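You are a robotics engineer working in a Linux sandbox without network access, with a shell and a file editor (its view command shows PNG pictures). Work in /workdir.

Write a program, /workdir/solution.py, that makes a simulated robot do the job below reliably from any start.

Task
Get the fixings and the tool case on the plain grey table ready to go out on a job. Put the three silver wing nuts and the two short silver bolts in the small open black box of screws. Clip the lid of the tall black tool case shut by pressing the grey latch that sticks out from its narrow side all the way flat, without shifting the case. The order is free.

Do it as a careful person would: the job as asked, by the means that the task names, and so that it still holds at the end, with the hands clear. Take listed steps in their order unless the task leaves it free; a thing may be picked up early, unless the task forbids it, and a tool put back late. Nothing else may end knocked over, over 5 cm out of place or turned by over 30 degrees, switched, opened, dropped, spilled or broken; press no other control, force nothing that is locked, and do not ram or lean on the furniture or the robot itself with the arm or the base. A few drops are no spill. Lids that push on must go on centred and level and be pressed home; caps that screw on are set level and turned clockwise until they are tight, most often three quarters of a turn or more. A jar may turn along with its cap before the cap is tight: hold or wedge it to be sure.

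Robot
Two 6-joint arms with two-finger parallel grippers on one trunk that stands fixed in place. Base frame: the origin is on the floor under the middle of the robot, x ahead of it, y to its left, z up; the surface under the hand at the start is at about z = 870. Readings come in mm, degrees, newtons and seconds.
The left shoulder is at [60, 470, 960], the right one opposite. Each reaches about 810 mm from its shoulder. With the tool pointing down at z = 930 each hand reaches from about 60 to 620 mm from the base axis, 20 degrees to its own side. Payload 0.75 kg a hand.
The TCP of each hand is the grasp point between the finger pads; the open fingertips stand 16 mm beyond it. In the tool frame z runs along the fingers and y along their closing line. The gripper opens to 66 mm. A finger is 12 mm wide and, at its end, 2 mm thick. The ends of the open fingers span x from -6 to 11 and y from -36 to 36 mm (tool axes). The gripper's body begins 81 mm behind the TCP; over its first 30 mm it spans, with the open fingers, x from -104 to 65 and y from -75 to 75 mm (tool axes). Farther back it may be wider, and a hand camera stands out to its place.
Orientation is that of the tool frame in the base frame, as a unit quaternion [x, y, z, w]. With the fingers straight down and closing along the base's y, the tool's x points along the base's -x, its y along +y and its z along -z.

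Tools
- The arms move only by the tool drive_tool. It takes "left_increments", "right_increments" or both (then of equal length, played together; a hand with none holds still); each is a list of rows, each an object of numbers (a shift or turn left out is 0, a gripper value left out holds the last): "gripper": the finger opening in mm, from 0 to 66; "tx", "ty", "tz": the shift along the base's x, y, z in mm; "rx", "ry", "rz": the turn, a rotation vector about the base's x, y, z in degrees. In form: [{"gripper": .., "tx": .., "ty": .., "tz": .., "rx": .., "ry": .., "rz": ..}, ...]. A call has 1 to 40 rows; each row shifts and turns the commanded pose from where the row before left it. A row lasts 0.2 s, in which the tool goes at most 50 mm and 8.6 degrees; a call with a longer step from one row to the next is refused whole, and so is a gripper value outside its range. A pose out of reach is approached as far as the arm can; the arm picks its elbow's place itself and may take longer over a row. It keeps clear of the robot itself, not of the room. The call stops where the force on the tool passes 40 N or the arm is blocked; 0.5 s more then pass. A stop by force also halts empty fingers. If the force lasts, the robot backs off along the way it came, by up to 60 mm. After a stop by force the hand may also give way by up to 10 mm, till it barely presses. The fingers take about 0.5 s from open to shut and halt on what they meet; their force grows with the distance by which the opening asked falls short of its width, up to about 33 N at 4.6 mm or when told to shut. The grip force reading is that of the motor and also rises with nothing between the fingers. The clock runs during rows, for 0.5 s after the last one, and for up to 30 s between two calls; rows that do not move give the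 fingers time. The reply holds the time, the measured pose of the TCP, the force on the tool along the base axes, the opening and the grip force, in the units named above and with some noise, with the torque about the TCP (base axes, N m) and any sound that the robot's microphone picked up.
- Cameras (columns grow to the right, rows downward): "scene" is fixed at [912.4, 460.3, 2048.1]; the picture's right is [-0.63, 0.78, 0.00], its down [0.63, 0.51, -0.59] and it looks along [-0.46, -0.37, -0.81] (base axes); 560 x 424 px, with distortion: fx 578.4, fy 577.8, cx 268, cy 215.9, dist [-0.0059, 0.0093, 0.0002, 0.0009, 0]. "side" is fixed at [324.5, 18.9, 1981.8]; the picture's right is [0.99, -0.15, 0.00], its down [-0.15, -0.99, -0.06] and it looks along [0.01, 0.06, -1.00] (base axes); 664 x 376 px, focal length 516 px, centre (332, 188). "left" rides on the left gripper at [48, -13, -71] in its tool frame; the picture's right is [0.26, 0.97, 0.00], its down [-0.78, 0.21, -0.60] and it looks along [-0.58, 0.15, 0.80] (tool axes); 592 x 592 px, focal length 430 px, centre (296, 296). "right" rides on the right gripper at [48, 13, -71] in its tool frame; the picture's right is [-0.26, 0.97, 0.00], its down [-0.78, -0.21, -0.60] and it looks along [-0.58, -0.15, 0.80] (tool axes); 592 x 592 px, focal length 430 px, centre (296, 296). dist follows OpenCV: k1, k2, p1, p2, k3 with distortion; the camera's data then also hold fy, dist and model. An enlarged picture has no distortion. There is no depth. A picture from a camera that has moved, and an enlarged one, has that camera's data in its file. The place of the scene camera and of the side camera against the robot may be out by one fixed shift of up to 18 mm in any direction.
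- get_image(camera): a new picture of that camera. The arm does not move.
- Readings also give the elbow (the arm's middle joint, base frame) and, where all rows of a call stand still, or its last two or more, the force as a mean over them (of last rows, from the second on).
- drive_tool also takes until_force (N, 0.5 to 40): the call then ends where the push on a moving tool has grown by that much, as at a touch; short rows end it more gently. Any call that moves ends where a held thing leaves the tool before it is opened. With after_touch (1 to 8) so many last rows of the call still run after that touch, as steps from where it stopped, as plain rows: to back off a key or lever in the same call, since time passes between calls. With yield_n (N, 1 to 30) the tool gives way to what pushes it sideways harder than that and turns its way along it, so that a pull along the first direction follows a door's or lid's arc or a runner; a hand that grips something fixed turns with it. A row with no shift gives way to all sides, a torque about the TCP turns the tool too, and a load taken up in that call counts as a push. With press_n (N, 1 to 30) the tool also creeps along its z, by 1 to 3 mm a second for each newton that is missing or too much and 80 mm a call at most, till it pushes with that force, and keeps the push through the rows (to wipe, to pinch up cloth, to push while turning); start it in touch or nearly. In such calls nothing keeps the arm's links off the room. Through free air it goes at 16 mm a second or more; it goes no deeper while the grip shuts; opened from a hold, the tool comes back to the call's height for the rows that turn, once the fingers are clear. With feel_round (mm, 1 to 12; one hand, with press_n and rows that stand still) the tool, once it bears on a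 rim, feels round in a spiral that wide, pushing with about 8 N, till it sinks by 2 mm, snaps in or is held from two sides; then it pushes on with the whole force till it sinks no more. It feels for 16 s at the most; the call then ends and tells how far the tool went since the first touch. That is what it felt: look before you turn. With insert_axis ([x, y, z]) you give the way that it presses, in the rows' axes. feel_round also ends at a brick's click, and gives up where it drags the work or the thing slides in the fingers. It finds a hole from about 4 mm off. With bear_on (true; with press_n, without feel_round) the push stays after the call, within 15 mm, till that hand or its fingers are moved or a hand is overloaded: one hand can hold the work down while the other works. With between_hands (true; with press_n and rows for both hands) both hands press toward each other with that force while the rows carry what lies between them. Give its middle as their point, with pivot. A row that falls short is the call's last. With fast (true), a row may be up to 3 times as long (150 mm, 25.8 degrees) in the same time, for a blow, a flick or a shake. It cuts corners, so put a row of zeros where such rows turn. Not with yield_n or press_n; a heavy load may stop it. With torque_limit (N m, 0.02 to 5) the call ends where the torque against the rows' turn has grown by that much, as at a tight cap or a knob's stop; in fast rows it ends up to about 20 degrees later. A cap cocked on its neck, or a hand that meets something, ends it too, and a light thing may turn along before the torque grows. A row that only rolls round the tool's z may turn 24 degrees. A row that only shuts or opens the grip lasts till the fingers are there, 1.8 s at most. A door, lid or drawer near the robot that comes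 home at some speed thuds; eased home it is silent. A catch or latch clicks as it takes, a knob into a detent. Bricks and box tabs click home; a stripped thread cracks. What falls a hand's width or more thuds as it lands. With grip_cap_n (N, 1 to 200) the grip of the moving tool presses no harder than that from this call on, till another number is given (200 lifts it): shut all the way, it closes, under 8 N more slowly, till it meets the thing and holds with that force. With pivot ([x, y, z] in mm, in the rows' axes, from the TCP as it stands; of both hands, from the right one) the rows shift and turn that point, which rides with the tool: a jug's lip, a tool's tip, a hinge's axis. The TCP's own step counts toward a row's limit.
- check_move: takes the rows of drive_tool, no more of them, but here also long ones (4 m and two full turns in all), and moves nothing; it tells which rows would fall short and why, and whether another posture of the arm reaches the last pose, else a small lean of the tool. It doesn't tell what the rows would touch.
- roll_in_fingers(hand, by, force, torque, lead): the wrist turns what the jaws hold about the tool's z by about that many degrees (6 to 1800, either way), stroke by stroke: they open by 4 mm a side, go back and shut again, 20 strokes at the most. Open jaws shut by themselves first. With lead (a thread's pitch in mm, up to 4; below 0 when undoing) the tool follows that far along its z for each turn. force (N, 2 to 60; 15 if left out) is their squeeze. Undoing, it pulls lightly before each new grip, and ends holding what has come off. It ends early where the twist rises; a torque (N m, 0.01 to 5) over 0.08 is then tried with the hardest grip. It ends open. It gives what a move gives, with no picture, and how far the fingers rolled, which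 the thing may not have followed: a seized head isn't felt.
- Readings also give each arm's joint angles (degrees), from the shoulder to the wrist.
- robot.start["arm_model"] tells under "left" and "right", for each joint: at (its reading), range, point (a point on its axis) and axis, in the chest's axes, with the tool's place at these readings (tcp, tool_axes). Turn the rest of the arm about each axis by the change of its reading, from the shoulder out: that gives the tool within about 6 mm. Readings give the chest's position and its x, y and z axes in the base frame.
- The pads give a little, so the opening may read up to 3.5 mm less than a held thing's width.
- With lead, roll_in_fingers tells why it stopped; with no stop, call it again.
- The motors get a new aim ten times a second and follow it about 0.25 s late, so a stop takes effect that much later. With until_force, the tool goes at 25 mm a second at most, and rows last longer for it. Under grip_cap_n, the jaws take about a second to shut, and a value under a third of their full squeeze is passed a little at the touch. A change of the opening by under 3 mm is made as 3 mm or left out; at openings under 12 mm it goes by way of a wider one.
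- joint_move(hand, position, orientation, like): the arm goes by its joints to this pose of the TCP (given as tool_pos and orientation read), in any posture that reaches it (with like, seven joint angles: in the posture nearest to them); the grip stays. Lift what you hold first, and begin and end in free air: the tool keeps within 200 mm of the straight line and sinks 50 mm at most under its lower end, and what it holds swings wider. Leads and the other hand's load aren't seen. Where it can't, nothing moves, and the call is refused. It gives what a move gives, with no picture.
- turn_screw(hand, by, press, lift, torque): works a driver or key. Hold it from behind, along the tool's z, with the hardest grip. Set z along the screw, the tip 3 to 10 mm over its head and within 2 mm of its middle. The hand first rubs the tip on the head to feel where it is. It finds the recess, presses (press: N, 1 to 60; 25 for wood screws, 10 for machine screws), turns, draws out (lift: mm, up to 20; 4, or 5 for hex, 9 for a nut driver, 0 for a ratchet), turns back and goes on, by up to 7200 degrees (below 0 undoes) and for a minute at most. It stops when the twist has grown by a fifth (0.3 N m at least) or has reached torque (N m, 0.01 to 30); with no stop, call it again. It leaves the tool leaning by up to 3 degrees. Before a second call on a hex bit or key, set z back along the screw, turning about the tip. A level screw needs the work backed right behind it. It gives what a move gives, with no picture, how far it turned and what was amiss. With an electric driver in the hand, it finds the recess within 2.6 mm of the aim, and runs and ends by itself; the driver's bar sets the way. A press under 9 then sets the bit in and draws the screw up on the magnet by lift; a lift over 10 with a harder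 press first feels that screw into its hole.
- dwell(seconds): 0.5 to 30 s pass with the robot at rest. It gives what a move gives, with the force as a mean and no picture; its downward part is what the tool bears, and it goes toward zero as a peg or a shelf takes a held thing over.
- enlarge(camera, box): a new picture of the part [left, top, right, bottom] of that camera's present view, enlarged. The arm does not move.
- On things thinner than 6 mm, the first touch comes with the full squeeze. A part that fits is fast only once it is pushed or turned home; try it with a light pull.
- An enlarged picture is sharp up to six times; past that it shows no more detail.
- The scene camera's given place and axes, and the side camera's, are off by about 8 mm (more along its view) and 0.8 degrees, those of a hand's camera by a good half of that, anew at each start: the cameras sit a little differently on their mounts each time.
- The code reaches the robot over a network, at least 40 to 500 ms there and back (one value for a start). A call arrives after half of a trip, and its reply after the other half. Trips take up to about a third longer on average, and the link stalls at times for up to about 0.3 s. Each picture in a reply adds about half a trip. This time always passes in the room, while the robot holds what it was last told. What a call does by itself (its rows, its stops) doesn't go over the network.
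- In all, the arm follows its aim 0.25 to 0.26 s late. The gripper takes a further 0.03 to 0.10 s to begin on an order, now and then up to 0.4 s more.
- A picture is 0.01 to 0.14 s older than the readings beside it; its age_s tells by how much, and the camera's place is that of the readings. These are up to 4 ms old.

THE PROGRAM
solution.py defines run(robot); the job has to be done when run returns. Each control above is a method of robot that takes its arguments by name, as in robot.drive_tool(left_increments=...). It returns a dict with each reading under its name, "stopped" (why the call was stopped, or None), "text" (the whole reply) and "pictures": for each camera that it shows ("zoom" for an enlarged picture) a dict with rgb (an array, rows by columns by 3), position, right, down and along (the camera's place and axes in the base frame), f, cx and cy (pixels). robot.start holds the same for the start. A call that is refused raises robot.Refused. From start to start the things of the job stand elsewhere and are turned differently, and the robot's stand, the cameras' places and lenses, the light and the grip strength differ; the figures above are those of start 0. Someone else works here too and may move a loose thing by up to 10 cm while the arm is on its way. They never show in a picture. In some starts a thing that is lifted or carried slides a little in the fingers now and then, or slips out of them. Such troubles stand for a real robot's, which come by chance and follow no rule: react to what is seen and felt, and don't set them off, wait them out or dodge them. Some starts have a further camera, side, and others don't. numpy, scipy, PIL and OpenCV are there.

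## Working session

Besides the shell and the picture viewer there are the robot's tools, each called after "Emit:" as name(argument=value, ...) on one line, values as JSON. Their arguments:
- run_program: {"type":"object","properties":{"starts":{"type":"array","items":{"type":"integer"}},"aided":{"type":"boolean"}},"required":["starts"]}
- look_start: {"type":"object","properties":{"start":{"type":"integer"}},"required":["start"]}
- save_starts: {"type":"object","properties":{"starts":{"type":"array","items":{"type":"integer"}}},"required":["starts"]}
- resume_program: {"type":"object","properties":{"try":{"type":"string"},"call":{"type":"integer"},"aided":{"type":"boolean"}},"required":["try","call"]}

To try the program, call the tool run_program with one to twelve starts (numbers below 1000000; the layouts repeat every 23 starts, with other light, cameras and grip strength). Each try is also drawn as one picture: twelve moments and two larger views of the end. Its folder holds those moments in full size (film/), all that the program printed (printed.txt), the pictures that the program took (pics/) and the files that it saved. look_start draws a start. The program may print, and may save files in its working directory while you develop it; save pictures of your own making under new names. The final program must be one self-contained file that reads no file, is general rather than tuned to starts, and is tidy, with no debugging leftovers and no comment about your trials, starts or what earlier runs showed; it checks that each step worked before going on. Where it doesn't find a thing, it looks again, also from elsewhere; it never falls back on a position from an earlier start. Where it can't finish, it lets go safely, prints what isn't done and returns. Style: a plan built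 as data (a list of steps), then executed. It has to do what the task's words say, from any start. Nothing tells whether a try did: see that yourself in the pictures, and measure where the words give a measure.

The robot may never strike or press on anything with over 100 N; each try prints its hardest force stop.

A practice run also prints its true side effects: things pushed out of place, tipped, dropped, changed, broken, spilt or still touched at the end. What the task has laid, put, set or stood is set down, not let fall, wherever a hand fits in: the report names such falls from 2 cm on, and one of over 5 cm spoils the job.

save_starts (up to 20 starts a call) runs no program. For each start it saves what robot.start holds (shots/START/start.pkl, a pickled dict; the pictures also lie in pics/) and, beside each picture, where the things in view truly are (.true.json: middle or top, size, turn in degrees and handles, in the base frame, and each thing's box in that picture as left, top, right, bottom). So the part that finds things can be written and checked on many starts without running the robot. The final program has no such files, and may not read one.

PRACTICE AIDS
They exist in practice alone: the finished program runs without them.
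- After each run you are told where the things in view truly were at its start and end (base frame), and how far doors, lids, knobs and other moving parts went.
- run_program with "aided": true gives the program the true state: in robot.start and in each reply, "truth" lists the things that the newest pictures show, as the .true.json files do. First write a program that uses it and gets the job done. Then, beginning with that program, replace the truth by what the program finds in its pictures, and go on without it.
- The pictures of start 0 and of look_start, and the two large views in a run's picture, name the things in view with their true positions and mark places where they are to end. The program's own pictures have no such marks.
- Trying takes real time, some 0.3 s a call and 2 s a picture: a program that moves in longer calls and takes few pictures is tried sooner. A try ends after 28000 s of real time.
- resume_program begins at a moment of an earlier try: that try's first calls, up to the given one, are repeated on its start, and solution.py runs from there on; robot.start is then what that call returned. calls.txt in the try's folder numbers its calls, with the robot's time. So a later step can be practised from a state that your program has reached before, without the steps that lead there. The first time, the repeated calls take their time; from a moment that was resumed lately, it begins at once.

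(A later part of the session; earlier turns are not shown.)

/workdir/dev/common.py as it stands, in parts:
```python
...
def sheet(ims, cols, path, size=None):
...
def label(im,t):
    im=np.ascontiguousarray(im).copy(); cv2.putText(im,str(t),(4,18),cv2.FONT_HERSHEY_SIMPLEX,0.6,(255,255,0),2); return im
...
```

Emit:
run_program(starts=[500,501,502,503,504,505,506,507,508,509,510,511])

```text
start 500: the program ran to its end; ended at 410 s after 176 calls; force stops 0; side effects: none; picture: runs/036_start500/film.png
truly, at the start (base frame, mm): wing nut middle [372.0, 342.0, 880.0], turned -115.0 degrees; box of wood screws middle [393.0, 84.0, 896.0], turned -105.0 degrees; wing nut middle [477.0, 280.0, 880.0], turned 80.0 degrees; wing nut middle [499.0, 52.0, 880.0], turned 100.0 degrees; short hex bolt middle [347.0, 212.0, 874.0], turned -90.0 degrees; short hex bolt middle [313.0, 92.0, 874.0], turned -90.0 degrees; tool case catch middle [525.0, -45.0, 1070.0], turned to 70.0 degrees (shut 0.0, open 80.0); black tool case middle [445.0, -236.0, 1090.0], turned 90.0 degrees; tool case lid middle [549.0, -241.0, 1072.0], turned to 0.0 degrees (shut 0.0, open 170.0); left magnet knob middle [623.0, -425.0, 921.0], turned to 0.0 degrees (shut 0.0, open 180.0); magnetic board comb middle [628.0, -507.0, 882.0], slid to 0.0 (shut 0.0, open 9.0)
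truly, at the end (base frame, mm): wing nut middle [383.0, 50.0, 878.0], turned 176.0 degrees; box of wood screws middle [393.0, 84.0, 896.0], turned -105.0 degrees; wing nut middle [401.0, 101.0, 883.0], turned 167.0 degrees; wing nut middle [398.0, 87.0, 888.0], turned -119.0 degrees; short hex bolt middle [391.0, 82.0, 877.0], turned -113.0 degrees; short hex bolt middle [384.0, 73.0, 878.0], turned -98.0 degrees; tool case catch middle [499.0, -73.0, 1070.0], turned to -0.0 degrees (shut 0.0, open 80.0); black tool case middle [444.0, -238.0, 1090.0], turned 90.0 degrees; tool case lid middle [548.0, -242.0, 1072.0], turned to 0.0 degrees (shut 0.0, open 170.0); right outfeed drawer middle [364.0, -337.0, 726.0], slid to 0.0 (shut 0.0, open 220.0)
truly, parts that move: tool case catch turns from 0 (shut) to 80 (open) degrees: 70 at the start, -0 to 70 on the way, -0 at the end; tool case lid turns from 0 (shut) to 170 (open) degrees: 0 at the start, 0 to 0.1 on the way, 0 at the end; left magnet knob turns from 0 (shut) to 180 (open) degrees: 0 at the start, 0 to 0 on the way, 0 at the end; magnetic board comb slides from 0 (shut) to 9 (open) mm: 0 at the start, 0 to 0 on the way, 0 at the end; middle outfeed drawer slides from 0 (shut) to 220 (open) mm: 0 at the start, 0 to 0 on the way, 0 at the end; right outfeed drawer slides from 0 (shut) to 220 (open) mm: 0 at the start, 0 to 0 on the way, 0 at the end

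start 501: the program ran to its end; ended at 457 s after 201 calls; force stops 0; side effects: none; picture: runs/036_start501/film.png
truly, at the start (base frame, mm): wing nut middle [279.0, 175.0, 880.0], turned -108.0 degrees; box of wood screws middle [386.0, 51.0, 896.0], turned -94.0 degrees; wing nut middle [472.0, 170.0, 880.0], turned 24.0 degrees; wing nut middle [536.0, 17.0, 880.0], turned -135.0 degrees; short hex bolt middle [347.0, 212.0, 874.0], turned -90.0 degrees; short hex bolt middle [313.0, 92.0, 874.0], turned -90.0 degrees; tool case catch middle [525.0, -45.0, 1070.0], turned to 70.0 degrees (shut 0.0, open 80.0); black tool case middle [445.0, -236.0, 1090.0], turned 90.0 degrees; tool case lid middle [549.0, -241.0, 1072.0], turned to 0.0 degrees (shut 0.0, open 170.0); left magnet knob middle [623.0, -425.0, 921.0], turned to 0.0 degrees (shut 0.0, open 180.0); magnetic board comb middle [628.0, -507.0, 882.0], slid to 0.0 (shut 0.0, open 9.0)
truly, at the end (base frame, mm): wing nut middle [394.0, 68.0, 883.0], turned 179.0 degrees; box of wood screws middle [386.0, 51.0, 896.0], turned -94.0 degrees; wing nut middle [382.0, 40.0, 883.0], turned -4.0 degrees; wing nut middle [397.0, 57.0, 881.0], turned 129.0 degrees; short hex bolt middle [390.0, 27.0, 878.0], turned 73.0 degrees; short hex bolt middle [377.0, 7.0, 877.0], turned 92.0 degrees; tool case catch middle [495.0, -75.0, 1070.0], turned to -0.0 degrees (shut 0.0, open 80.0); black tool case middle [442.0, -241.0, 1090.0], turned 91.0 degrees; tool case lid middle [546.0, -243.0, 1072.0], turned to 0.0 degrees (shut 0.0, open 170.0); right outfeed drawer middle [364.0, -337.0, 726.0], slid to 0.0 (shut 0.0, open 220.0)
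truly, parts that move: tool case catch turns from 0 (shut) to 80 (open) degrees: 70 at the start, -0 to 70 on the way, -0 at the end; tool case lid turns from 0 (shut) to 170 (open) degrees: 0 at the start, 0 to 0 on the way, 0 at the end; left magnet knob turns from 0 (shut) to 180 (open) degrees: 0 at the start, 0 to 0 on the way, 0 at the end; magnetic board comb slides from 0 (shut) to 9 (open) mm: 0 at the start, 0 to 0 on the way, 0 at the end; right outfeed drawer slides from 0 (shut) to 220 (open) mm: 0 at the start, 0 to 0 on the way, 0 at the end; middle outfeed drawer slides from 0 (shut) to 220 (open) mm: 0 at the start, 0 to 0 on the way, 0 at the end

start 502: the program ran to its end; ended at 363 s after 181 calls; force stops 0; side effects: none; picture: runs/036_start502/film.png
truly, at the start (base frame, mm): wing nut middle [376.0, 314.0, 880.0], turned 113.0 degrees; box of wood screws middle [478.0, 40.0, 896.0], turned 26.0 degrees; wing nut middle [464.0, 239.0, 880.0], turned 10.0 degrees; wing nut middle [337.0, -1.0, 880.0], turned 33.0 degrees; short hex bolt middle [347.0, 212.0, 874.0], turned -90.0 degrees; short hex bolt middle [313.0, 92.0, 874.0], turned -90.0 degrees; tool case catch middle [525.0, -45.0, 1070.0], turned to 70.0 degrees (shut 0.0, open 80.0); black tool case middle [445.0, -236.0, 1090.0], turned 90.0 degrees; tool case lid middle [549.0, -241.0, 1072.0], turned to 0.0 degrees (shut 0.0, open 170.0); left magnet knob middle [623.0, -425.0, 921.0], turned to 0.0 degrees (shut 0.0, open 180.0); magnetic board comb middle [628.0, -507.0, 882.0], slid to 0.0 (shut 0.0, open 9.0)
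truly, at the end (base frame, mm): wing nut middle [463.0, 22.0, 883.0], turned 112.0 degrees; box of wood screws middle [478.0, 40.0, 896.0], turned 26.0 degrees; wing nut middle [497.0, 44.0, 883.0], turned -61.0 degrees; short hex bolt middle [483.0, 62.0, 877.0], turned -112.0 degrees; short hex bolt middle [467.0, 9.0, 878.0], turned 103.0 degrees; tool case catch middle [496.0, -73.0, 1070.0], turned to -0.0 degrees (shut 0.0, open 80.0); black tool case middle [442.0, -239.0, 1090.0], turned 91.0 degrees; tool case lid middle [547.0, -242.0, 1072.0], turned to 0.0 degrees (shut 0.0, open 170.0); right outfeed drawer middle [364.0, -337.0, 726.0], slid to 0.0 (shut 0.0, open 220.0)
truly, parts that move: tool case catch turns from 0 (shut) to 80 (open) degrees: 70 at the start, -0 to 70 on the way, -0 at the end; tool case lid turns from 0 (shut) to 170 (open) degrees: 0 at the start, 0 to 0 on the way, 0 at the end; left magnet knob turns from 0 (shut) to 180 (open) degrees: 0 at the start, 0 to 0 on the way, 0 at the end; magnetic board comb slides from 0 (shut) to 9 (open) mm: 0 at the start, 0 to 0 on the way, 0 at the end; middle outfeed drawer slides from 0 (shut) to 220 (open) mm: 0 at the start, 0 to 0 on the way, 0 at the end; right outfeed drawer slides from 0 (shut) to 220 (open) mm: 0 at the start, 0 to 0 on the way, 0 at the end

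start 503: the program ran to its end; ended at 496 s after 204 calls; force stops 0; side effects: none; picture: runs/036_start503/film.png
truly, at the start (base frame, mm): wing nut middle [351.0, 385.0, 880.0], turned -40.0 degrees; box of wood screws middle [431.0, 60.0, 896.0], turned 38.0 degrees; wing nut middle [521.0, 196.0, 880.0], turned 87.0 degrees; wing nut middle [532.0, 130.0, 880.0], turned 163.0 degrees; short hex bolt middle [347.0, 262.0, 874.0], turned -90.0 degrees; short hex bolt middle [313.0, 142.0, 874.0], turned -90.0 degrees; tool case catch middle [525.0, 5.0, 1070.0], turned to 70.0 degrees (shut 0.0, open 80.0); black tool case middle [445.0, -186.0, 1090.0], turned 90.0 degrees; tool case lid middle [549.0, -191.0, 1072.0], turned to 0.0 degrees (shut 0.0, open 170.0); left magnet knob middle [623.0, -375.0, 921.0], turned to 0.0 degrees (shut 0.0, open 180.0); magnetic board comb middle [628.0, -457.0, 882.0], slid to 0.0 (shut 0.0, open 9.0)
truly, at the end (base frame, mm): wing nut middle [405.0, 40.0, 884.0], turned 16.0 degrees; box of wood screws middle [431.0, 60.0, 896.0], turned 38.0 degrees; wing nut middle [444.0, 81.0, 884.0], turned -97.0 degrees; wing nut middle [424.0, 84.0, 879.0], turned -142.0 degrees; short hex bolt middle [440.0, 52.0, 878.0], turned 140.0 degrees; short hex bolt middle [415.0, 49.0, 877.0], turned -145.0 degrees; tool case catch middle [494.0, -25.0, 1070.0], turned to -0.0 degrees (shut 0.0, open 80.0); black tool case middle [441.0, -191.0, 1090.0], turned 91.0 degrees
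truly, parts that move: tool case catch turns from 0 (shut) to 80 (open) degrees: 70 at the start, -0 to 70 on the way, -0 at the end; tool case lid turns from 0 (shut) to 170 (open) degrees: 0 at the start, 0 to 0 on the way, 0 at the end; left magnet knob turns from 0 (shut) to 180 (open) degrees: 0 at the start, 0 to 0 on the way, 0 at the end; magnetic board comb slides from 0 (shut) to 9 (open) mm: 0 at the start, 0 to 0 on the way, 0 at the end; middle outfeed drawer slides from 0 (shut) to 220 (open) mm: 0 at the start, 0 to 0 on the way, 0 at the end

start 504: the program ran to its end; ended at 362 s after 180 calls; force stops 0; side effects: none; picture: runs/036_start504/film.png
truly, at the start (base frame, mm): wing nut middle [431.0, 76.0, 880.0], turned -127.0 degrees; box of wood screws middle [488.0, 200.0, 896.0], turned -2.0 degrees; wing nut middle [408.0, 314.0, 880.0], turned -160.0 degrees; wing nut middle [532.0, 73.0, 880.0], turned -119.0 degrees; short hex bolt middle [347.0, 212.0, 874.0], turned -90.0 degrees; short hex bolt middle [313.0, 92.0, 874.0], turned -90.0 degrees; tool case catch middle [525.0, -45.0, 1070.0], turned to 70.0 degrees (shut 0.0, open 80.0); black tool case middle [445.0, -236.0, 1090.0], turned 90.0 degrees; tool case lid middle [549.0, -241.0, 1072.0], turned to 0.0 degrees (shut 0.0, open 170.0); left magnet knob middle [623.0, -425.0, 921.0], turned to 0.0 degrees (shut 0.0, open 180.0); magnetic board comb middle [628.0, -507.0, 882.0], slid to 0.0 (shut 0.0, open 9.0)
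truly, at the end (base frame, mm): wing nut middle [471.0, 201.0, 883.0], turned -93.0 degrees; box of wood screws middle [488.0, 200.0, 896.0], turned -2.0 degrees; wing nut middle [508.0, 190.0, 883.0], turned -143.0 degrees; wing nut middle [493.0, 194.0, 883.0], turned -99.0 degrees; short hex bolt middle [481.0, 201.0, 877.0], turned -5.0 degrees; short hex bolt middle [524.0, 192.0, 878.0], turned 167.0 degrees; tool case catch middle [499.0, -73.0, 1070.0], turned to -0.0 degrees (shut 0.0, open 80.0); black tool case middle [443.0, -239.0, 1090.0], turned 91.0 degrees; tool case lid middle [548.0, -243.0, 1072.0], turned to 0.0 degrees (shut 0.0, open 170.0); right outfeed drawer middle [364.0, -337.0, 726.0], slid to 0.0 (shut 0.0, open 220.0)
truly, parts that move: tool case catch turns from 0 (shut) to 80 (open) degrees: 70 at the start, -0 to 70 on the way, -0 at the end; tool case lid turns from 0 (shut) to 170 (open) degrees: 0 at the start, 0 to 0 on the way, 0 at the end; left magnet knob turns from 0 (shut) to 180 (open) degrees: 0 at the start, 0 to 0 on the way, 0 at the end; magnetic board comb slides from 0 (shut) to 9 (open) mm: 0 at the start, 0 to 0 on the way, 0 at the end; middle outfeed drawer slides from 0 (shut) to 220 (open) mm: 0 at the start, 0 to 0 on the way, 0 at the end; right outfeed drawer slides from 0 (shut) to 220 (open) mm: 0 at the start, 0 to 0 on the way, 0 at the end

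start 505: the program ran to its end; ended at 372 s after 182 calls; force stops 0; side effects: none; picture: runs/036_start505/film.png
truly, at the start (base frame, mm): wing nut middle [338.0, 359.0, 880.0], turned 14.0 degrees; box of wood screws middle [431.0, 170.0, 896.0], turned -88.0 degrees; wing nut middle [496.0, 334.0, 880.0], turned 134.0 degrees; wing nut middle [466.0, 2.0, 880.0], turned -17.0 degrees; short hex bolt middle [347.0, 262.0, 874.0], turned -90.0 degrees; short hex bolt middle [313.0, 142.0, 874.0], turned -90.0 degrees; tool case catch middle [525.0, 5.0, 1070.0], turned to 70.0 degrees (shut 0.0, open 80.0); black tool case middle [445.0, -186.0, 1090.0], turned 90.0 degrees; tool case lid middle [549.0, -191.0, 1072.0], turned to 0.0 degrees (shut 0.0, open 170.0); left magnet knob middle [623.0, -375.0, 921.0], turned to 0.0 degrees (shut 0.0, open 180.0); magnetic board comb middle [628.0, -457.0, 882.0], slid to 0.0 (shut 0.0, open 9.0)
truly, at the end (base frame, mm): wing nut middle [436.0, 150.0, 879.0], turned -18.0 degrees; box of wood screws middle [430.0, 168.0, 896.0], turned -87.0 degrees; wing nut middle [424.0, 185.0, 883.0], turned -179.0 degrees; wing nut middle [430.0, 168.0, 884.0], turned -67.0 degrees; short hex bolt middle [430.0, 132.0, 878.0], turned 83.0 degrees; short hex bolt middle [445.0, 169.0, 878.0], turned 166.0 degrees; tool case catch middle [498.0, -21.0, 1070.0], turned to -0.0 degrees (shut 0.0, open 80.0); black tool case middle [443.0, -187.0, 1090.0], turned 91.0 degrees
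truly, parts that move: tool case catch turns from 0 (shut) to 80 (open) degrees: 70 at the start, -0 to 70 on the way, -0 at the end; tool case lid turns from 0 (shut) to 170 (open) degrees: 0 at the start, 0 to 0 on the way, 0 at the end; left magnet knob turns from 0 (shut) to 180 (open) degrees: 0 at the start, 0 to 0 on the way, 0 at the end; magnetic board comb slides from 0 (shut) to 9 (open) mm: 0 at the start, 0 to 0 on the way, 0 at the end; middle outfeed drawer slides from 0 (shut) to 220 (open) mm: 0 at the start, 0 to 0 on the way, 0 at the end; small magnetic board comb slides from 0 (shut) to 8 (open) mm: -0 at the start, -0 to -0 on the way, -0 at the end

start 506: the program ran to its end; ended at 454 s after 207 calls; force stops 0; side effects: none; picture: runs/036_start506/film.png
truly, at the start (base frame, mm): wing nut middle [480.0, 241.0, 880.0], turned 153.0 degrees; box of wood screws middle [397.0, 180.0, 896.0], turned -94.0 degrees; wing nut middle [423.0, 327.0, 880.0], turned -45.0 degrees; wing nut middle [439.0, 40.0, 880.0], turned 153.0 degrees; short hex bolt middle [347.0, 262.0, 874.0], turned -90.0 degrees; short hex bolt middle [313.0, 142.0, 874.0], turned -90.0 degrees; tool case catch middle [525.0, 5.0, 1070.0], turned to 70.0 degrees (shut 0.0, open 80.0); black tool case middle [445.0, -186.0, 1090.0], turned 90.0 degrees; tool case lid middle [549.0, -191.0, 1072.0], turned to 0.0 degrees (shut 0.0, open 170.0); left magnet knob middle [623.0, -375.0, 921.0], turned to 0.0 degrees (shut 0.0, open 180.0); magnetic board comb middle [628.0, -457.0, 882.0], slid to 0.0 (shut 0.0, open 9.0)
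truly, at the end (base frame, mm): wing nut middle [395.0, 200.0, 883.0], turned 176.0 degrees; box of wood screws middle [397.0, 180.0, 896.0], turned -94.0 degrees; wing nut middle [393.0, 140.0, 878.0], turned -19.0 degrees; wing nut middle [395.0, 177.0, 883.0], turned 166.0 degrees; short hex bolt middle [376.0, 170.0, 878.0], turned 149.0 degrees; short hex bolt middle [417.0, 171.0, 878.0], turned -38.0 degrees; tool case catch middle [496.0, -26.0, 1070.0], turned to -0.0 degrees (shut 0.0, open 80.0); black tool case middle [442.0, -192.0, 1090.0], turned 91.0 degrees
truly, parts that move: tool case catch turns from 0 (shut) to 80 (open) degrees: 70 at the start, -0 to 70 on the way, -0 at the end; tool case lid turns from 0 (shut) to 170 (open) degrees: 0 at the start, 0 to 0 on the way, 0 at the end; left magnet knob turns from 0 (shut) to 180 (open) degrees: 0 at the start, 0 to 0 on the way, 0 at the end; magnetic board comb slides from 0 (shut) to 9 (open) mm: 0 at the start, 0 to 0 on the way, 0 at the end; middle outfeed drawer slides from 0 (shut) to 220 (open) mm: 0 at the start, 0 to 0 on the way, 0 at the end

start 507: the program ran to its end; ended at 412 s after 183 calls; force stops 0; side effects: none; picture: runs/036_start507/film.png
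truly, at the start (base frame, mm): wing nut middle [278.0, 261.0, 880.0], turned 55.0 degrees; box of wood screws middle [488.0, 158.0, 896.0], turned 36.0 degrees; wing nut middle [421.0, 343.0, 880.0], turned 61.0 degrees; wing nut middle [367.0, 92.0, 880.0], turned 101.0 degrees; short hex bolt middle [347.0, 262.0, 874.0], turned -90.0 degrees; short hex bolt middle [313.0, 142.0, 874.0], turned -90.0 degrees; tool case catch middle [525.0, 5.0, 1070.0], turned to 70.0 degrees (shut 0.0, open 80.0); black tool case middle [445.0, -186.0, 1090.0], turned 90.0 degrees; tool case lid middle [549.0, -191.0, 1072.0], turned to 0.0 degrees (shut 0.0, open 170.0); left magnet knob middle [623.0, -375.0, 921.0], turned to 0.0 degrees (shut 0.0, open 180.0); magnetic board comb middle [628.0, -457.0, 882.0], slid to 0.0 (shut 0.0, open 9.0)
truly, at the end (base frame, mm): wing nut middle [502.0, 162.0, 878.0], turned -56.0 degrees; box of wood screws middle [486.0, 157.0, 896.0], turned 37.0 degrees; wing nut middle [508.0, 173.0, 883.0], turned -53.0 degrees; wing nut middle [455.0, 132.0, 878.0], turned 130.0 degrees; short hex bolt middle [475.0, 160.0, 878.0], turned 153.0 degrees; short hex bolt middle [474.0, 142.0, 877.0], turned 47.0 degrees; tool case catch middle [499.0, -22.0, 1070.0], turned to -0.0 degrees (shut 0.0, open 80.0); black tool case middle [444.0, -187.0, 1090.0], turned 90.0 degrees
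truly, parts that move: tool case catch turns from 0 (shut) to 80 (open) degrees: 70 at the start, -0 to 70 on the way, -0 at the end; tool case lid turns from 0 (shut) to 170 (open) degrees: 0 at the start, 0 to 0 on the way, 0 at the end; left magnet knob turns from 0 (shut) to 180 (open) degrees: 0 at the start, 0 to 0 on the way, 0 at the end; magnetic board comb slides from 0 (shut) to 9 (open) mm: 0 at the start, 0 to 0 on the way, 0 at the end; middle outfeed drawer slides from 0 (shut) to 220 (open) mm: 0 at the start, 0 to 0 on the way, 0 at the end

start 508: the program ran to its end; ended at 446 s after 182 calls; force stops 0; side effects: none; picture: runs/036_start508/film.png
truly, at the start (base frame, mm): wing nut middle [382.0, 376.0, 880.0], turned -3.0 degrees; box of wood screws middle [478.0, 122.0, 896.0], turned -121.0 degrees; wing nut middle [492.0, 299.0, 880.0], turned -98.0 degrees; wing nut middle [373.0, 51.0, 880.0], turned 130.0 degrees; short hex bolt middle [347.0, 262.0, 874.0], turned -90.0 degrees; short hex bolt middle [313.0, 142.0, 874.0], turned -90.0 degrees; tool case catch middle [525.0, 5.0, 1070.0], turned to 70.0 degrees (shut 0.0, open 80.0); black tool case middle [445.0, -186.0, 1090.0], turned 90.0 degrees; tool case lid middle [549.0, -191.0, 1072.0], turned to 0.0 degrees (shut 0.0, open 170.0); left magnet knob middle [623.0, -375.0, 921.0], turned to 0.0 degrees (shut 0.0, open 180.0); magnetic board comb middle [628.0, -457.0, 882.0], slid to 0.0 (shut 0.0, open 9.0)
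truly, at the end (base frame, mm): wing nut middle [491.0, 137.0, 883.0], turned -31.0 degrees; box of wood screws middle [478.0, 122.0, 896.0], turned -121.0 degrees; wing nut middle [475.0, 113.0, 878.0], turned -11.0 degrees; wing nut middle [479.0, 127.0, 883.0], turned 161.0 degrees; short hex bolt middle [463.0, 135.0, 878.0], turned 121.0 degrees; short hex bolt middle [468.0, 96.0, 878.0], turned 72.0 degrees; tool case catch middle [500.0, -23.0, 1070.0], turned to -0.0 degrees (shut 0.0, open 80.0); black tool case middle [444.0, -189.0, 1090.0], turned 90.0 degrees
truly, parts that move: tool case catch turns from 0 (shut) to 80 (open) degrees: 70 at the start, -0 to 70 on the way, -0 at the end; tool case lid turns from 0 (shut) to 170 (open) degrees: 0 at the start, 0 to 0 on the way, 0 at the end; left magnet knob turns from 0 (shut) to 180 (open) degrees: 0 at the start, 0 to 0 on the way, 0 at the end; magnetic board comb slides from 0 (shut) to 9 (open) mm: 0 at the start, 0 to 0 on the way, 0 at the end; middle outfeed drawer slides from 0 (shut) to 220 (open) mm: 0 at the start, 0 to 0 on the way, 0 at the end; right outfeed drawer slides from 0 (shut) to 220 (open) mm: 0 at the start, 0 to 0 on the way, 0 at the end; left outfeed drawer slides from 0 (shut) to 220 (open) mm: 0 at the start, 0 to 0 on the way, 0 at the end

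start 509: the program ran to its end; ended at 404 s after 183 calls; force stops 0; side effects: none; picture: runs/036_start509/film.png
truly, at the start (base frame, mm): wing nut middle [503.0, 97.0, 880.0], turned 48.0 degrees; box of wood screws middle [422.0, 40.0, 896.0], turned 108.0 degrees; wing nut middle [388.0, 235.0, 880.0], turned 142.0 degrees; wing nut middle [485.0, -73.0, 880.0], turned -130.0 degrees; short hex bolt middle [347.0, 162.0, 874.0], turned -90.0 degrees; short hex bolt middle [313.0, 42.0, 874.0], turned -90.0 degrees; tool case catch middle [525.0, -95.0, 1070.0], turned to 70.0 degrees (shut 0.0, open 80.0); black tool case middle [445.0, -286.0, 1090.0], turned 90.0 degrees; tool case lid middle [549.0, -291.0, 1072.0], turned to 0.0 degrees (shut 0.0, open 170.0)
truly, at the end (base frame, mm): wing nut middle [419.0, 55.0, 883.0], turned 133.0 degrees; box of wood screws middle [420.0, 43.0, 896.0], turned 108.0 degrees; wing nut middle [424.0, 17.0, 883.0], turned 19.0 degrees; wing nut middle [420.0, 40.0, 880.0], turned -58.0 degrees; short hex bolt middle [402.0, 40.0, 878.0], turned 17.0 degrees; short hex bolt middle [440.0, 32.0, 878.0], turned 144.0 degrees; tool case catch middle [499.0, -123.0, 1070.0], turned to -0.0 degrees (shut 0.0, open 80.0); black tool case middle [444.0, -288.0, 1090.0], turned 91.0 degrees; tool case lid middle [548.0, -292.0, 1072.0], turned to 0.0 degrees (shut 0.0, open 170.0); right outfeed drawer middle [364.0, -387.0, 726.0], slid to 0.0 (shut 0.0, open 220.0)
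truly, parts that move: tool case catch turns from 0 (shut) to 80 (open) degrees: 70 at the start, -0 to 70 on the way, -0 at the end; tool case lid turns from 0 (shut) to 170 (open) degrees: 0 at the start, 0 to 0 on the way, 0 at the end; right outfeed drawer slides from 0 (shut) to 220 (open) mm: 0 at the start, 0 to 0 on the way, 0 at the end; middle outfeed drawer slides from 0 (shut) to 220 (open) mm: 0 at the start, 0 to 0 on the way, 0 at the end

start 510: the program ran to its end; ended at 403 s after 185 calls; force stops 0; side effects: none; picture: runs/036_start510/film.png
truly, at the start (base frame, mm): wing nut middle [366.0, 254.0, 880.0], turned 135.0 degrees; box of wood screws middle [482.0, 55.0, 896.0], turned 121.0 degrees; wing nut middle [571.0, 279.0, 880.0], turned 20.0 degrees; wing nut middle [426.0, -41.0, 880.0], turned -177.0 degrees; short hex bolt middle [397.0, 162.0, 874.0], turned -90.0 degrees; short hex bolt middle [363.0, 42.0, 874.0], turned -90.0 degrees; tool case catch middle [575.0, -95.0, 1070.0], turned to 70.0 degrees (shut 0.0, open 80.0); black tool case middle [495.0, -286.0, 1090.0], turned 90.0 degrees; tool case lid middle [599.0, -291.0, 1072.0], turned to 0.0 degrees (shut 0.0, open 170.0); left magnet knob middle [673.0, -475.0, 921.0], turned to 0.0 degrees (shut 0.0, open 180.0)
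truly, at the end (base frame, mm): wing nut middle [506.0, 25.0, 885.0], turned 5.0 degrees; box of wood screws middle [482.0, 55.0, 896.0], turned 121.0 degrees; wing nut middle [466.0, 45.0, 879.0], turned 106.0 degrees; wing nut middle [468.0, 80.0, 883.0], turned -63.0 degrees; short hex bolt middle [503.0, 67.0, 878.0], turned 84.0 degrees; short hex bolt middle [489.0, 45.0, 877.0], turned 40.0 degrees; tool case catch middle [548.0, -122.0, 1070.0], turned to -0.0 degrees (shut 0.0, open 80.0); black tool case middle [493.0, -288.0, 1090.0], turned 91.0 degrees
truly, parts that move: tool case catch turns from 0 (shut) to 80 (open) degrees: 70 at the start, -0 to 70 on the way, -0 at the end; tool case lid turns from 0 (shut) to 170 (open) degrees: 0 at the start, 0 to 0 on the way, 0 at the end; left magnet knob turns from 0 (shut) to 180 (open) degrees: 0 at the start, 0 to 0 on the way, 0 at the end; middle outfeed drawer slides from 0 (shut) to 220 (open) mm: 0 at the start, 0 to 0 on the way, 0 at the end; right outfeed drawer slides from 0 (shut) to 220 (open) mm: 0 at the start, 0 to 0 on the way, 0 at the end

start 511: the program ran to its end; ended at 435 s after 179 calls; force stops 0; side effects: none; picture: runs/036_start511/film.png
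truly, at the start (base frame, mm): wing nut middle [443.0, 356.0, 880.0], turned 105.0 degrees; box of wood screws middle [450.0, 234.0, 896.0], turned -10.0 degrees; wing nut middle [517.0, 352.0, 880.0], turned 55.0 degrees; wing nut middle [521.0, 90.0, 880.0], turned 149.0 degrees; short hex bolt middle [347.0, 262.0, 874.0], turned -90.0 degrees; short hex bolt middle [313.0, 142.0, 874.0], turned -90.0 degrees; tool case catch middle [525.0, 5.0, 1070.0], turned to 70.0 degrees (shut 0.0, open 80.0); black tool case middle [445.0, -186.0, 1090.0], turned 90.0 degrees; tool case lid middle [549.0, -191.0, 1072.0], turned to 0.0 degrees (shut 0.0, open 170.0); left magnet knob middle [623.0, -375.0, 921.0], turned to 0.0 degrees (shut 0.0, open 180.0); magnetic board comb middle [628.0, -457.0, 882.0], slid to 0.0 (shut 0.0, open 9.0)
truly, at the end (base frame, mm): wing nut middle [459.0, 224.0, 879.0], turned 86.0 degrees; box of wood screws middle [452.0, 234.0, 896.0], turned -11.0 degrees; wing nut middle [424.0, 244.0, 884.0], turned 4.0 degrees; wing nut middle [445.0, 229.0, 883.0], turned 148.0 degrees; short hex bolt middle [434.0, 237.0, 877.0], turned -22.0 degrees; short hex bolt middle [474.0, 223.0, 878.0], turned 86.0 degrees; tool case catch middle [498.0, -23.0, 1070.0], turned to -0.0 degrees (shut 0.0, open 80.0); black tool case middle [443.0, -189.0, 1090.0], turned 91.0 degrees
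truly, parts that move: tool case catch turns from 0 (shut) to 80 (open) degrees: 70 at the start, -0 to 70 on the way, -0 at the end; tool case lid turns from 0 (shut) to 170 (open) degrees: 0 at the start, 0 to 0 on the way, 0 at the end; left magnet knob turns from 0 (shut) to 180 (open) degrees: 0 at the start, 0 to 0 on the way, 0 at the end; magnetic board comb slides from 0 (shut) to 9 (open) mm: 0 at the start, 0 to 0 on the way, 0 at the end; middle outfeed drawer slides from 0 (shut) to 220 (open) mm: 0 at the start, 0 to 0 on the way, 0 at the end
```

```bash
cd /workdir/runs; ls 036_start502 036_start502/film; head -12 036_start502/calls.txt | cut -c1-250; cat 036_start5*/printed.txt | head; for n in 501 502 503 506; do ls 036_start$n/pics/*.png | wc -l; done
```

```text
036_start502:
calls.txt
film
film.png
pics
printed.txt
solution.py

036_start502/film:
00_0s.png
01_11s.png
02_36s.png
03_83s.png
04_101s.png
05_120s.png
06_148s.png
07_177s.png
08_216s.png
09_254s.png
10_321s.png
11_363s.png
1 0.1 s get_image
2 3.5 s drive_tool
3 5.8 s drive_tool
4 11.4 s drive_tool
5 11.5 s get_image
6 14.1 s drive_tool
7 14.2 s get_image
8 16.8 s drive_tool
9 16.8 s get_image
10 19.1 s drive_tool
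11 19.1 s get_image
12 24.6 s drive_tool
51
42
51
51
```

View /workdir/runs/036_start502/film.png

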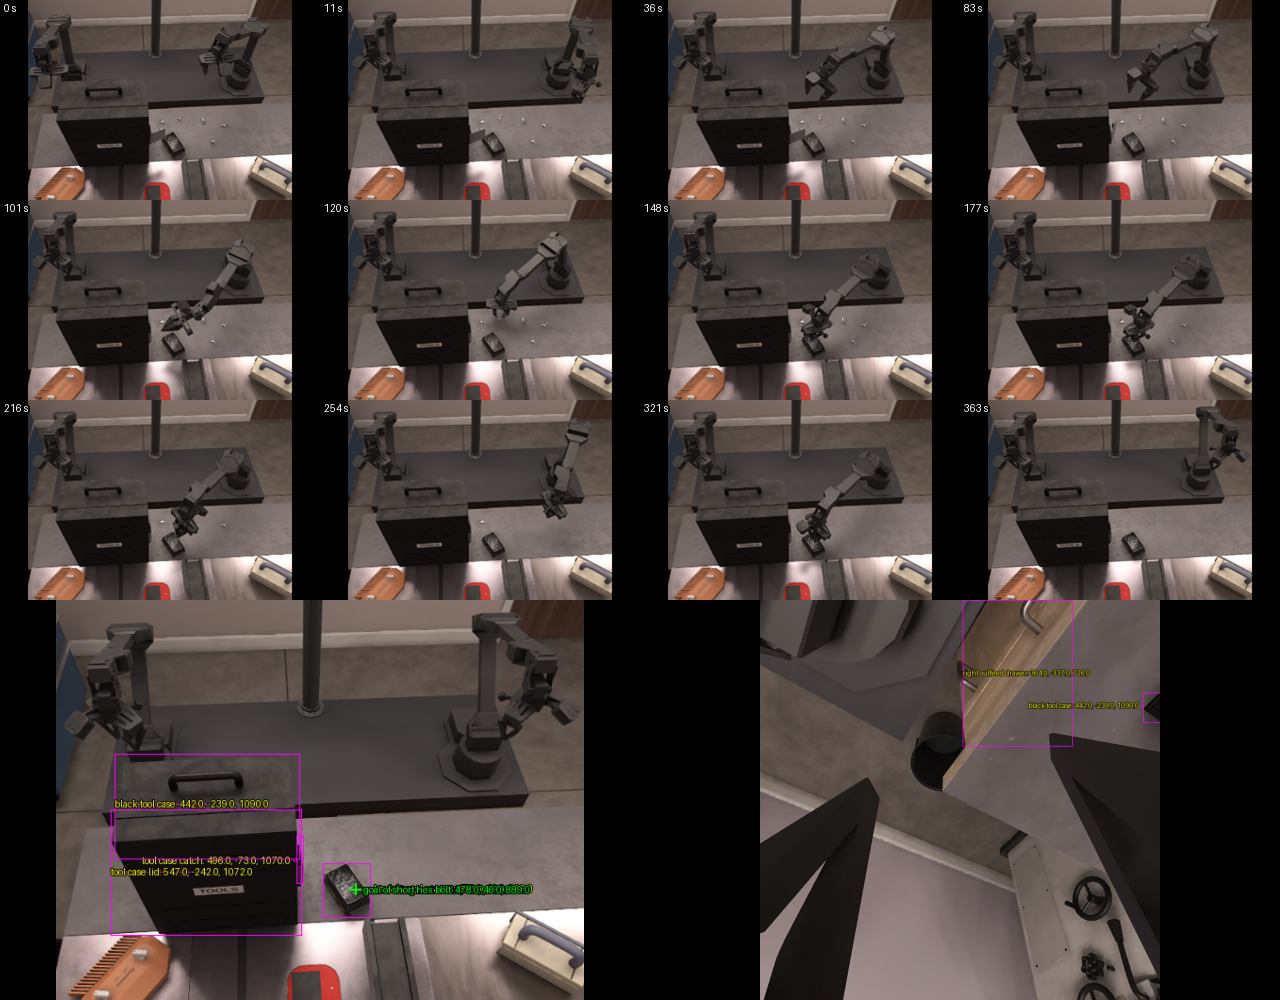

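```bash
cd /workdir/dev; cat > t_pics.py <<'E'
from common import *
import sys
def pics(run):
    return [f for f in sorted(glob.glob(f'/workdir/runs/{run}/pics/*.png'),key=lambda f:int(os.path.basename(f).split('_')[0])) if not os.path.basename(f).startswith('000')]
def pattern(run):
    L=[l.split() for l in open(f'/workdir/runs/{run}/calls.txt')]; out=[];k=0;i=0
    for l in L:
        if l[-1]=='get_image': out.append(f'{i}:{k}'); k=0; i+=1
        else: k+=1
    return ' '.join(out[15:])
if __name__=='__main__':
    for r in sys.argv[1:]: print(r,pattern(r))
E
python3 t_pics.py 036_start501 036_start502 036_start503 036_start506; python3 - <<'E'
from t_pics import *
P=pics('036_start502'); I=[15+3*k+j for j in range(3) for k in range(5)]
sheet([label(cv2.imread(P[i])[...,::-1],i) for i in I],5,'/workdir/view/a.png',(360,360))
E
```

```text
036_start501 15:2 16:9 17:9 18:2 19:2 20:1 21:1 22:1 23:1 24:1 25:1 26:1 27:2 28:9 29:10 30:2 31:9 32:10 33:2 34:8 35:10 36:2 37:13 38:10 39:1 40:1 41:1 42:1 43:1 44:1 45:1 46:1
036_start502 15:2 16:9 17:11 18:2 19:9 20:9 21:2 22:10 23:9 24:2 25:10 26:11 27:2 28:9 29:10 30:1 31:1 32:1 33:1 34:1 35:1 36:1 37:1
036_start503 15:2 16:10 17:9 18:2 19:8 20:10 21:2 22:11 23:10 24:2 25:2 26:1 27:1 28:1 29:1 30:1 31:1 32:1 33:2 34:9 35:11 36:2 37:10 38:12 39:1 40:1 41:1 42:1 43:1 44:1 45:1 46:1
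036_start506 15:2 16:9 17:9 18:2 19:10 20:10 21:2 22:8 23:10 24:2 25:9 26:9 27:2 28:11 29:1 30:1 31:1 32:1 33:1 34:1 35:1 36:2 37:9 38:11 39:1 40:1 41:1 42:1 43:1 44:1 45:1 46:1
```

View /workdir/view/a.png

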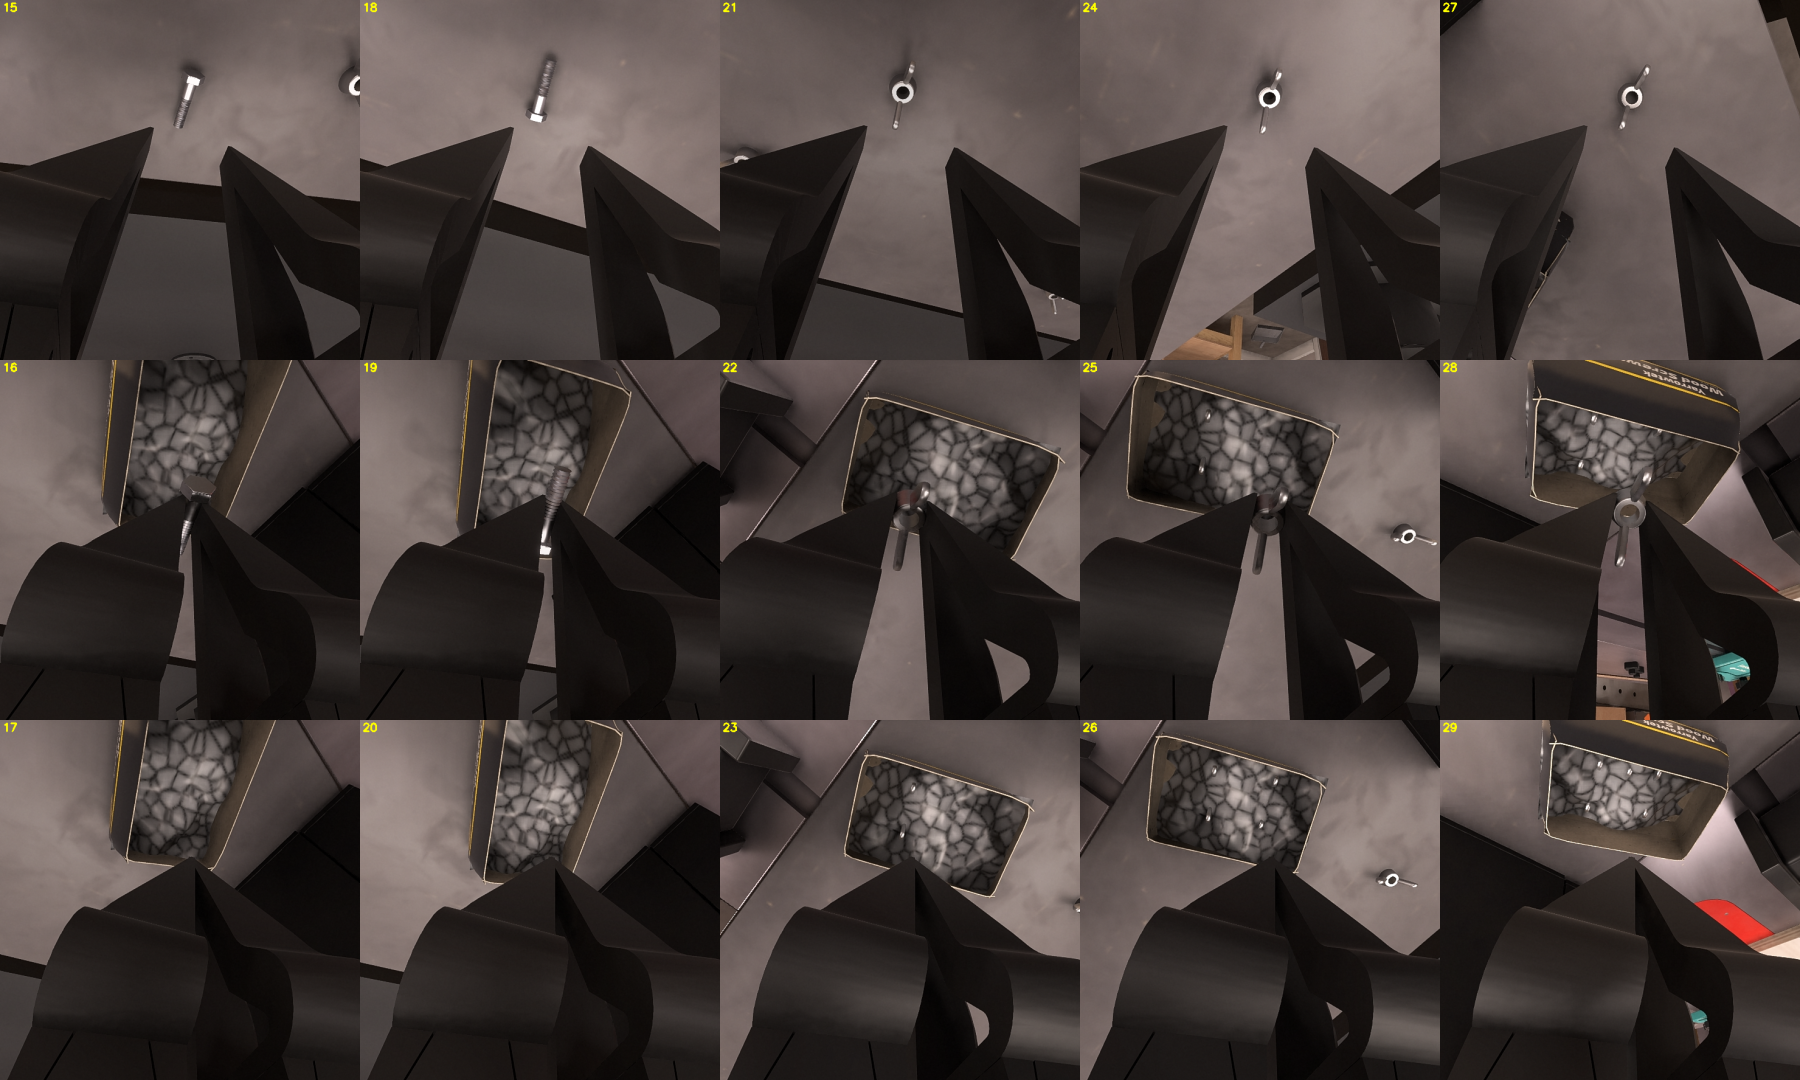

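```bash
cd /workdir/dev; python3 - <<'E'
from t_pics import *
ims=[]
for r,I in (('036_start501',(7,18,25,27,28)),('036_start503',(3,24,27,33,34)),('036_start506',(2,27,30,36,37))):
    P=pics(r); ims+=[label(cv2.imread(P[i])[...,::-1],f'{r[-3:]} {i}') for i in I]
sheet(ims,5,'/workdir/view/a.png',(360,360))
E
```

```text
(no output)
```

View /workdir/view/a.png

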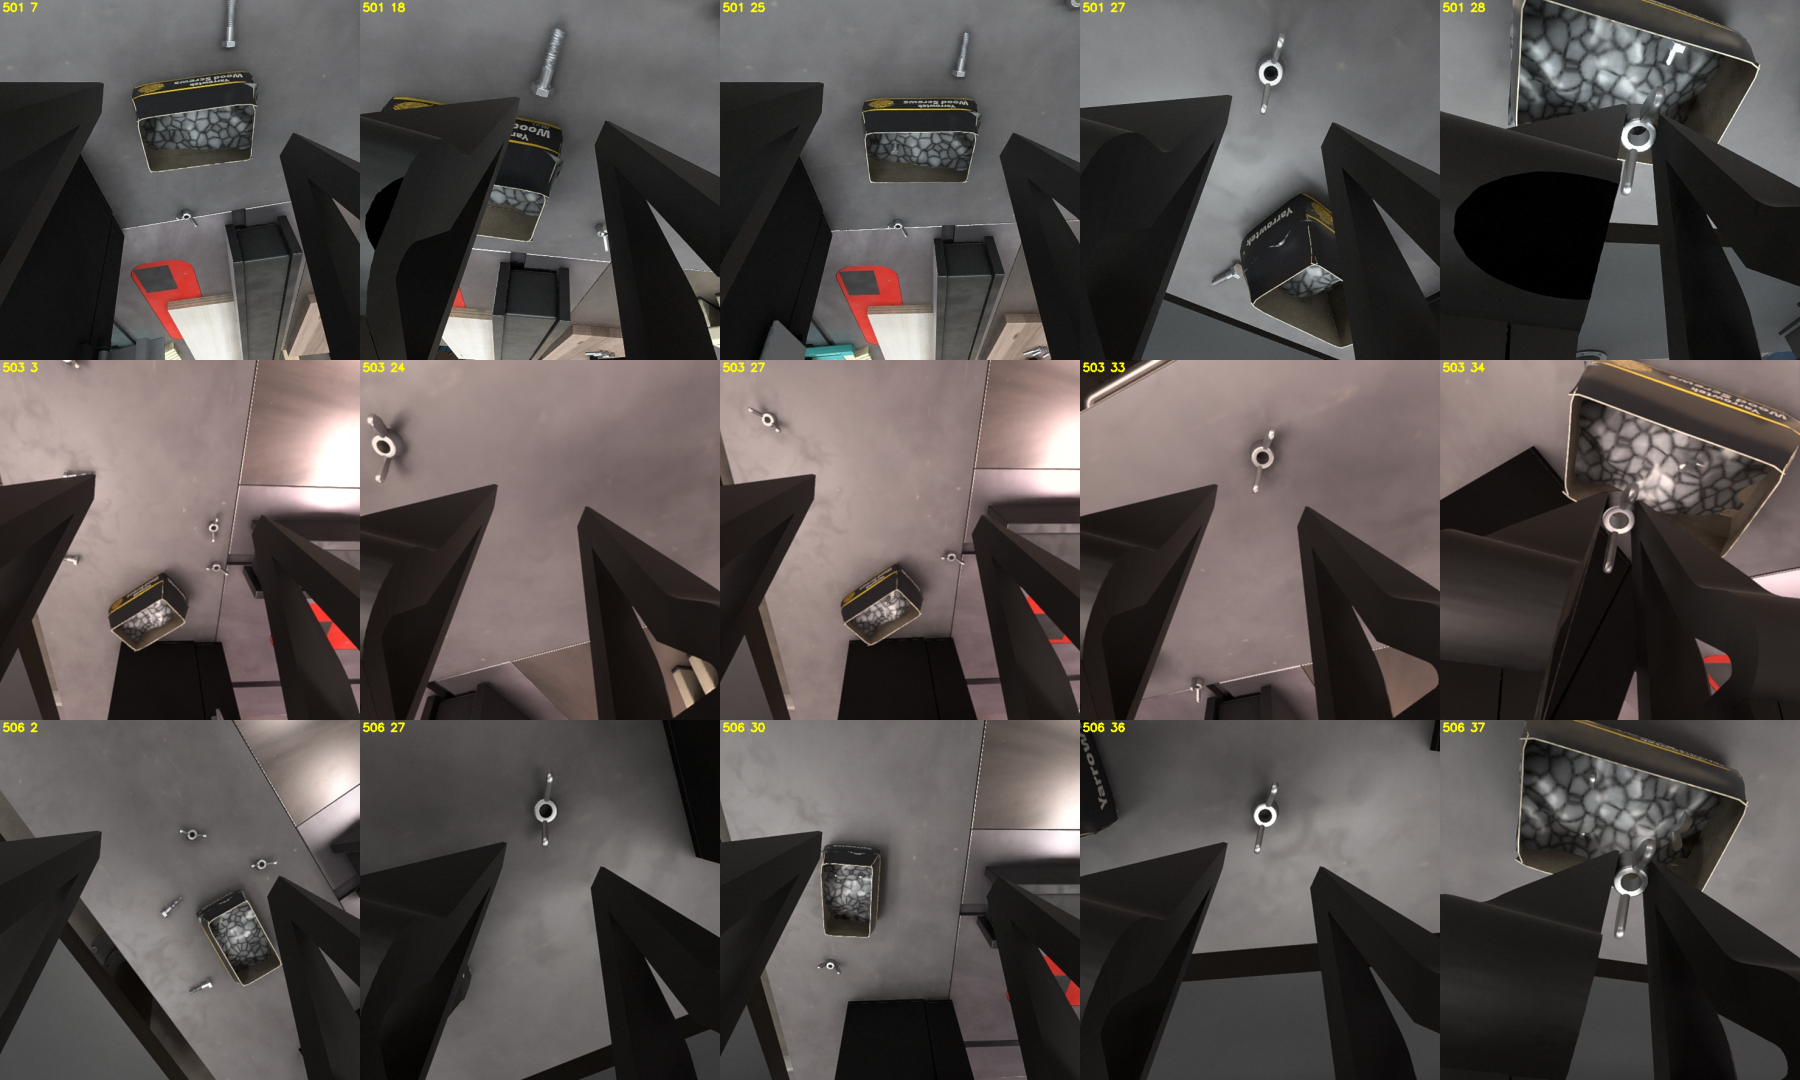

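```bash
cd /workdir; md5sum solution.py
```

```text
b028ae5c372c5296104bb7c6c04e1708  solution.py
```

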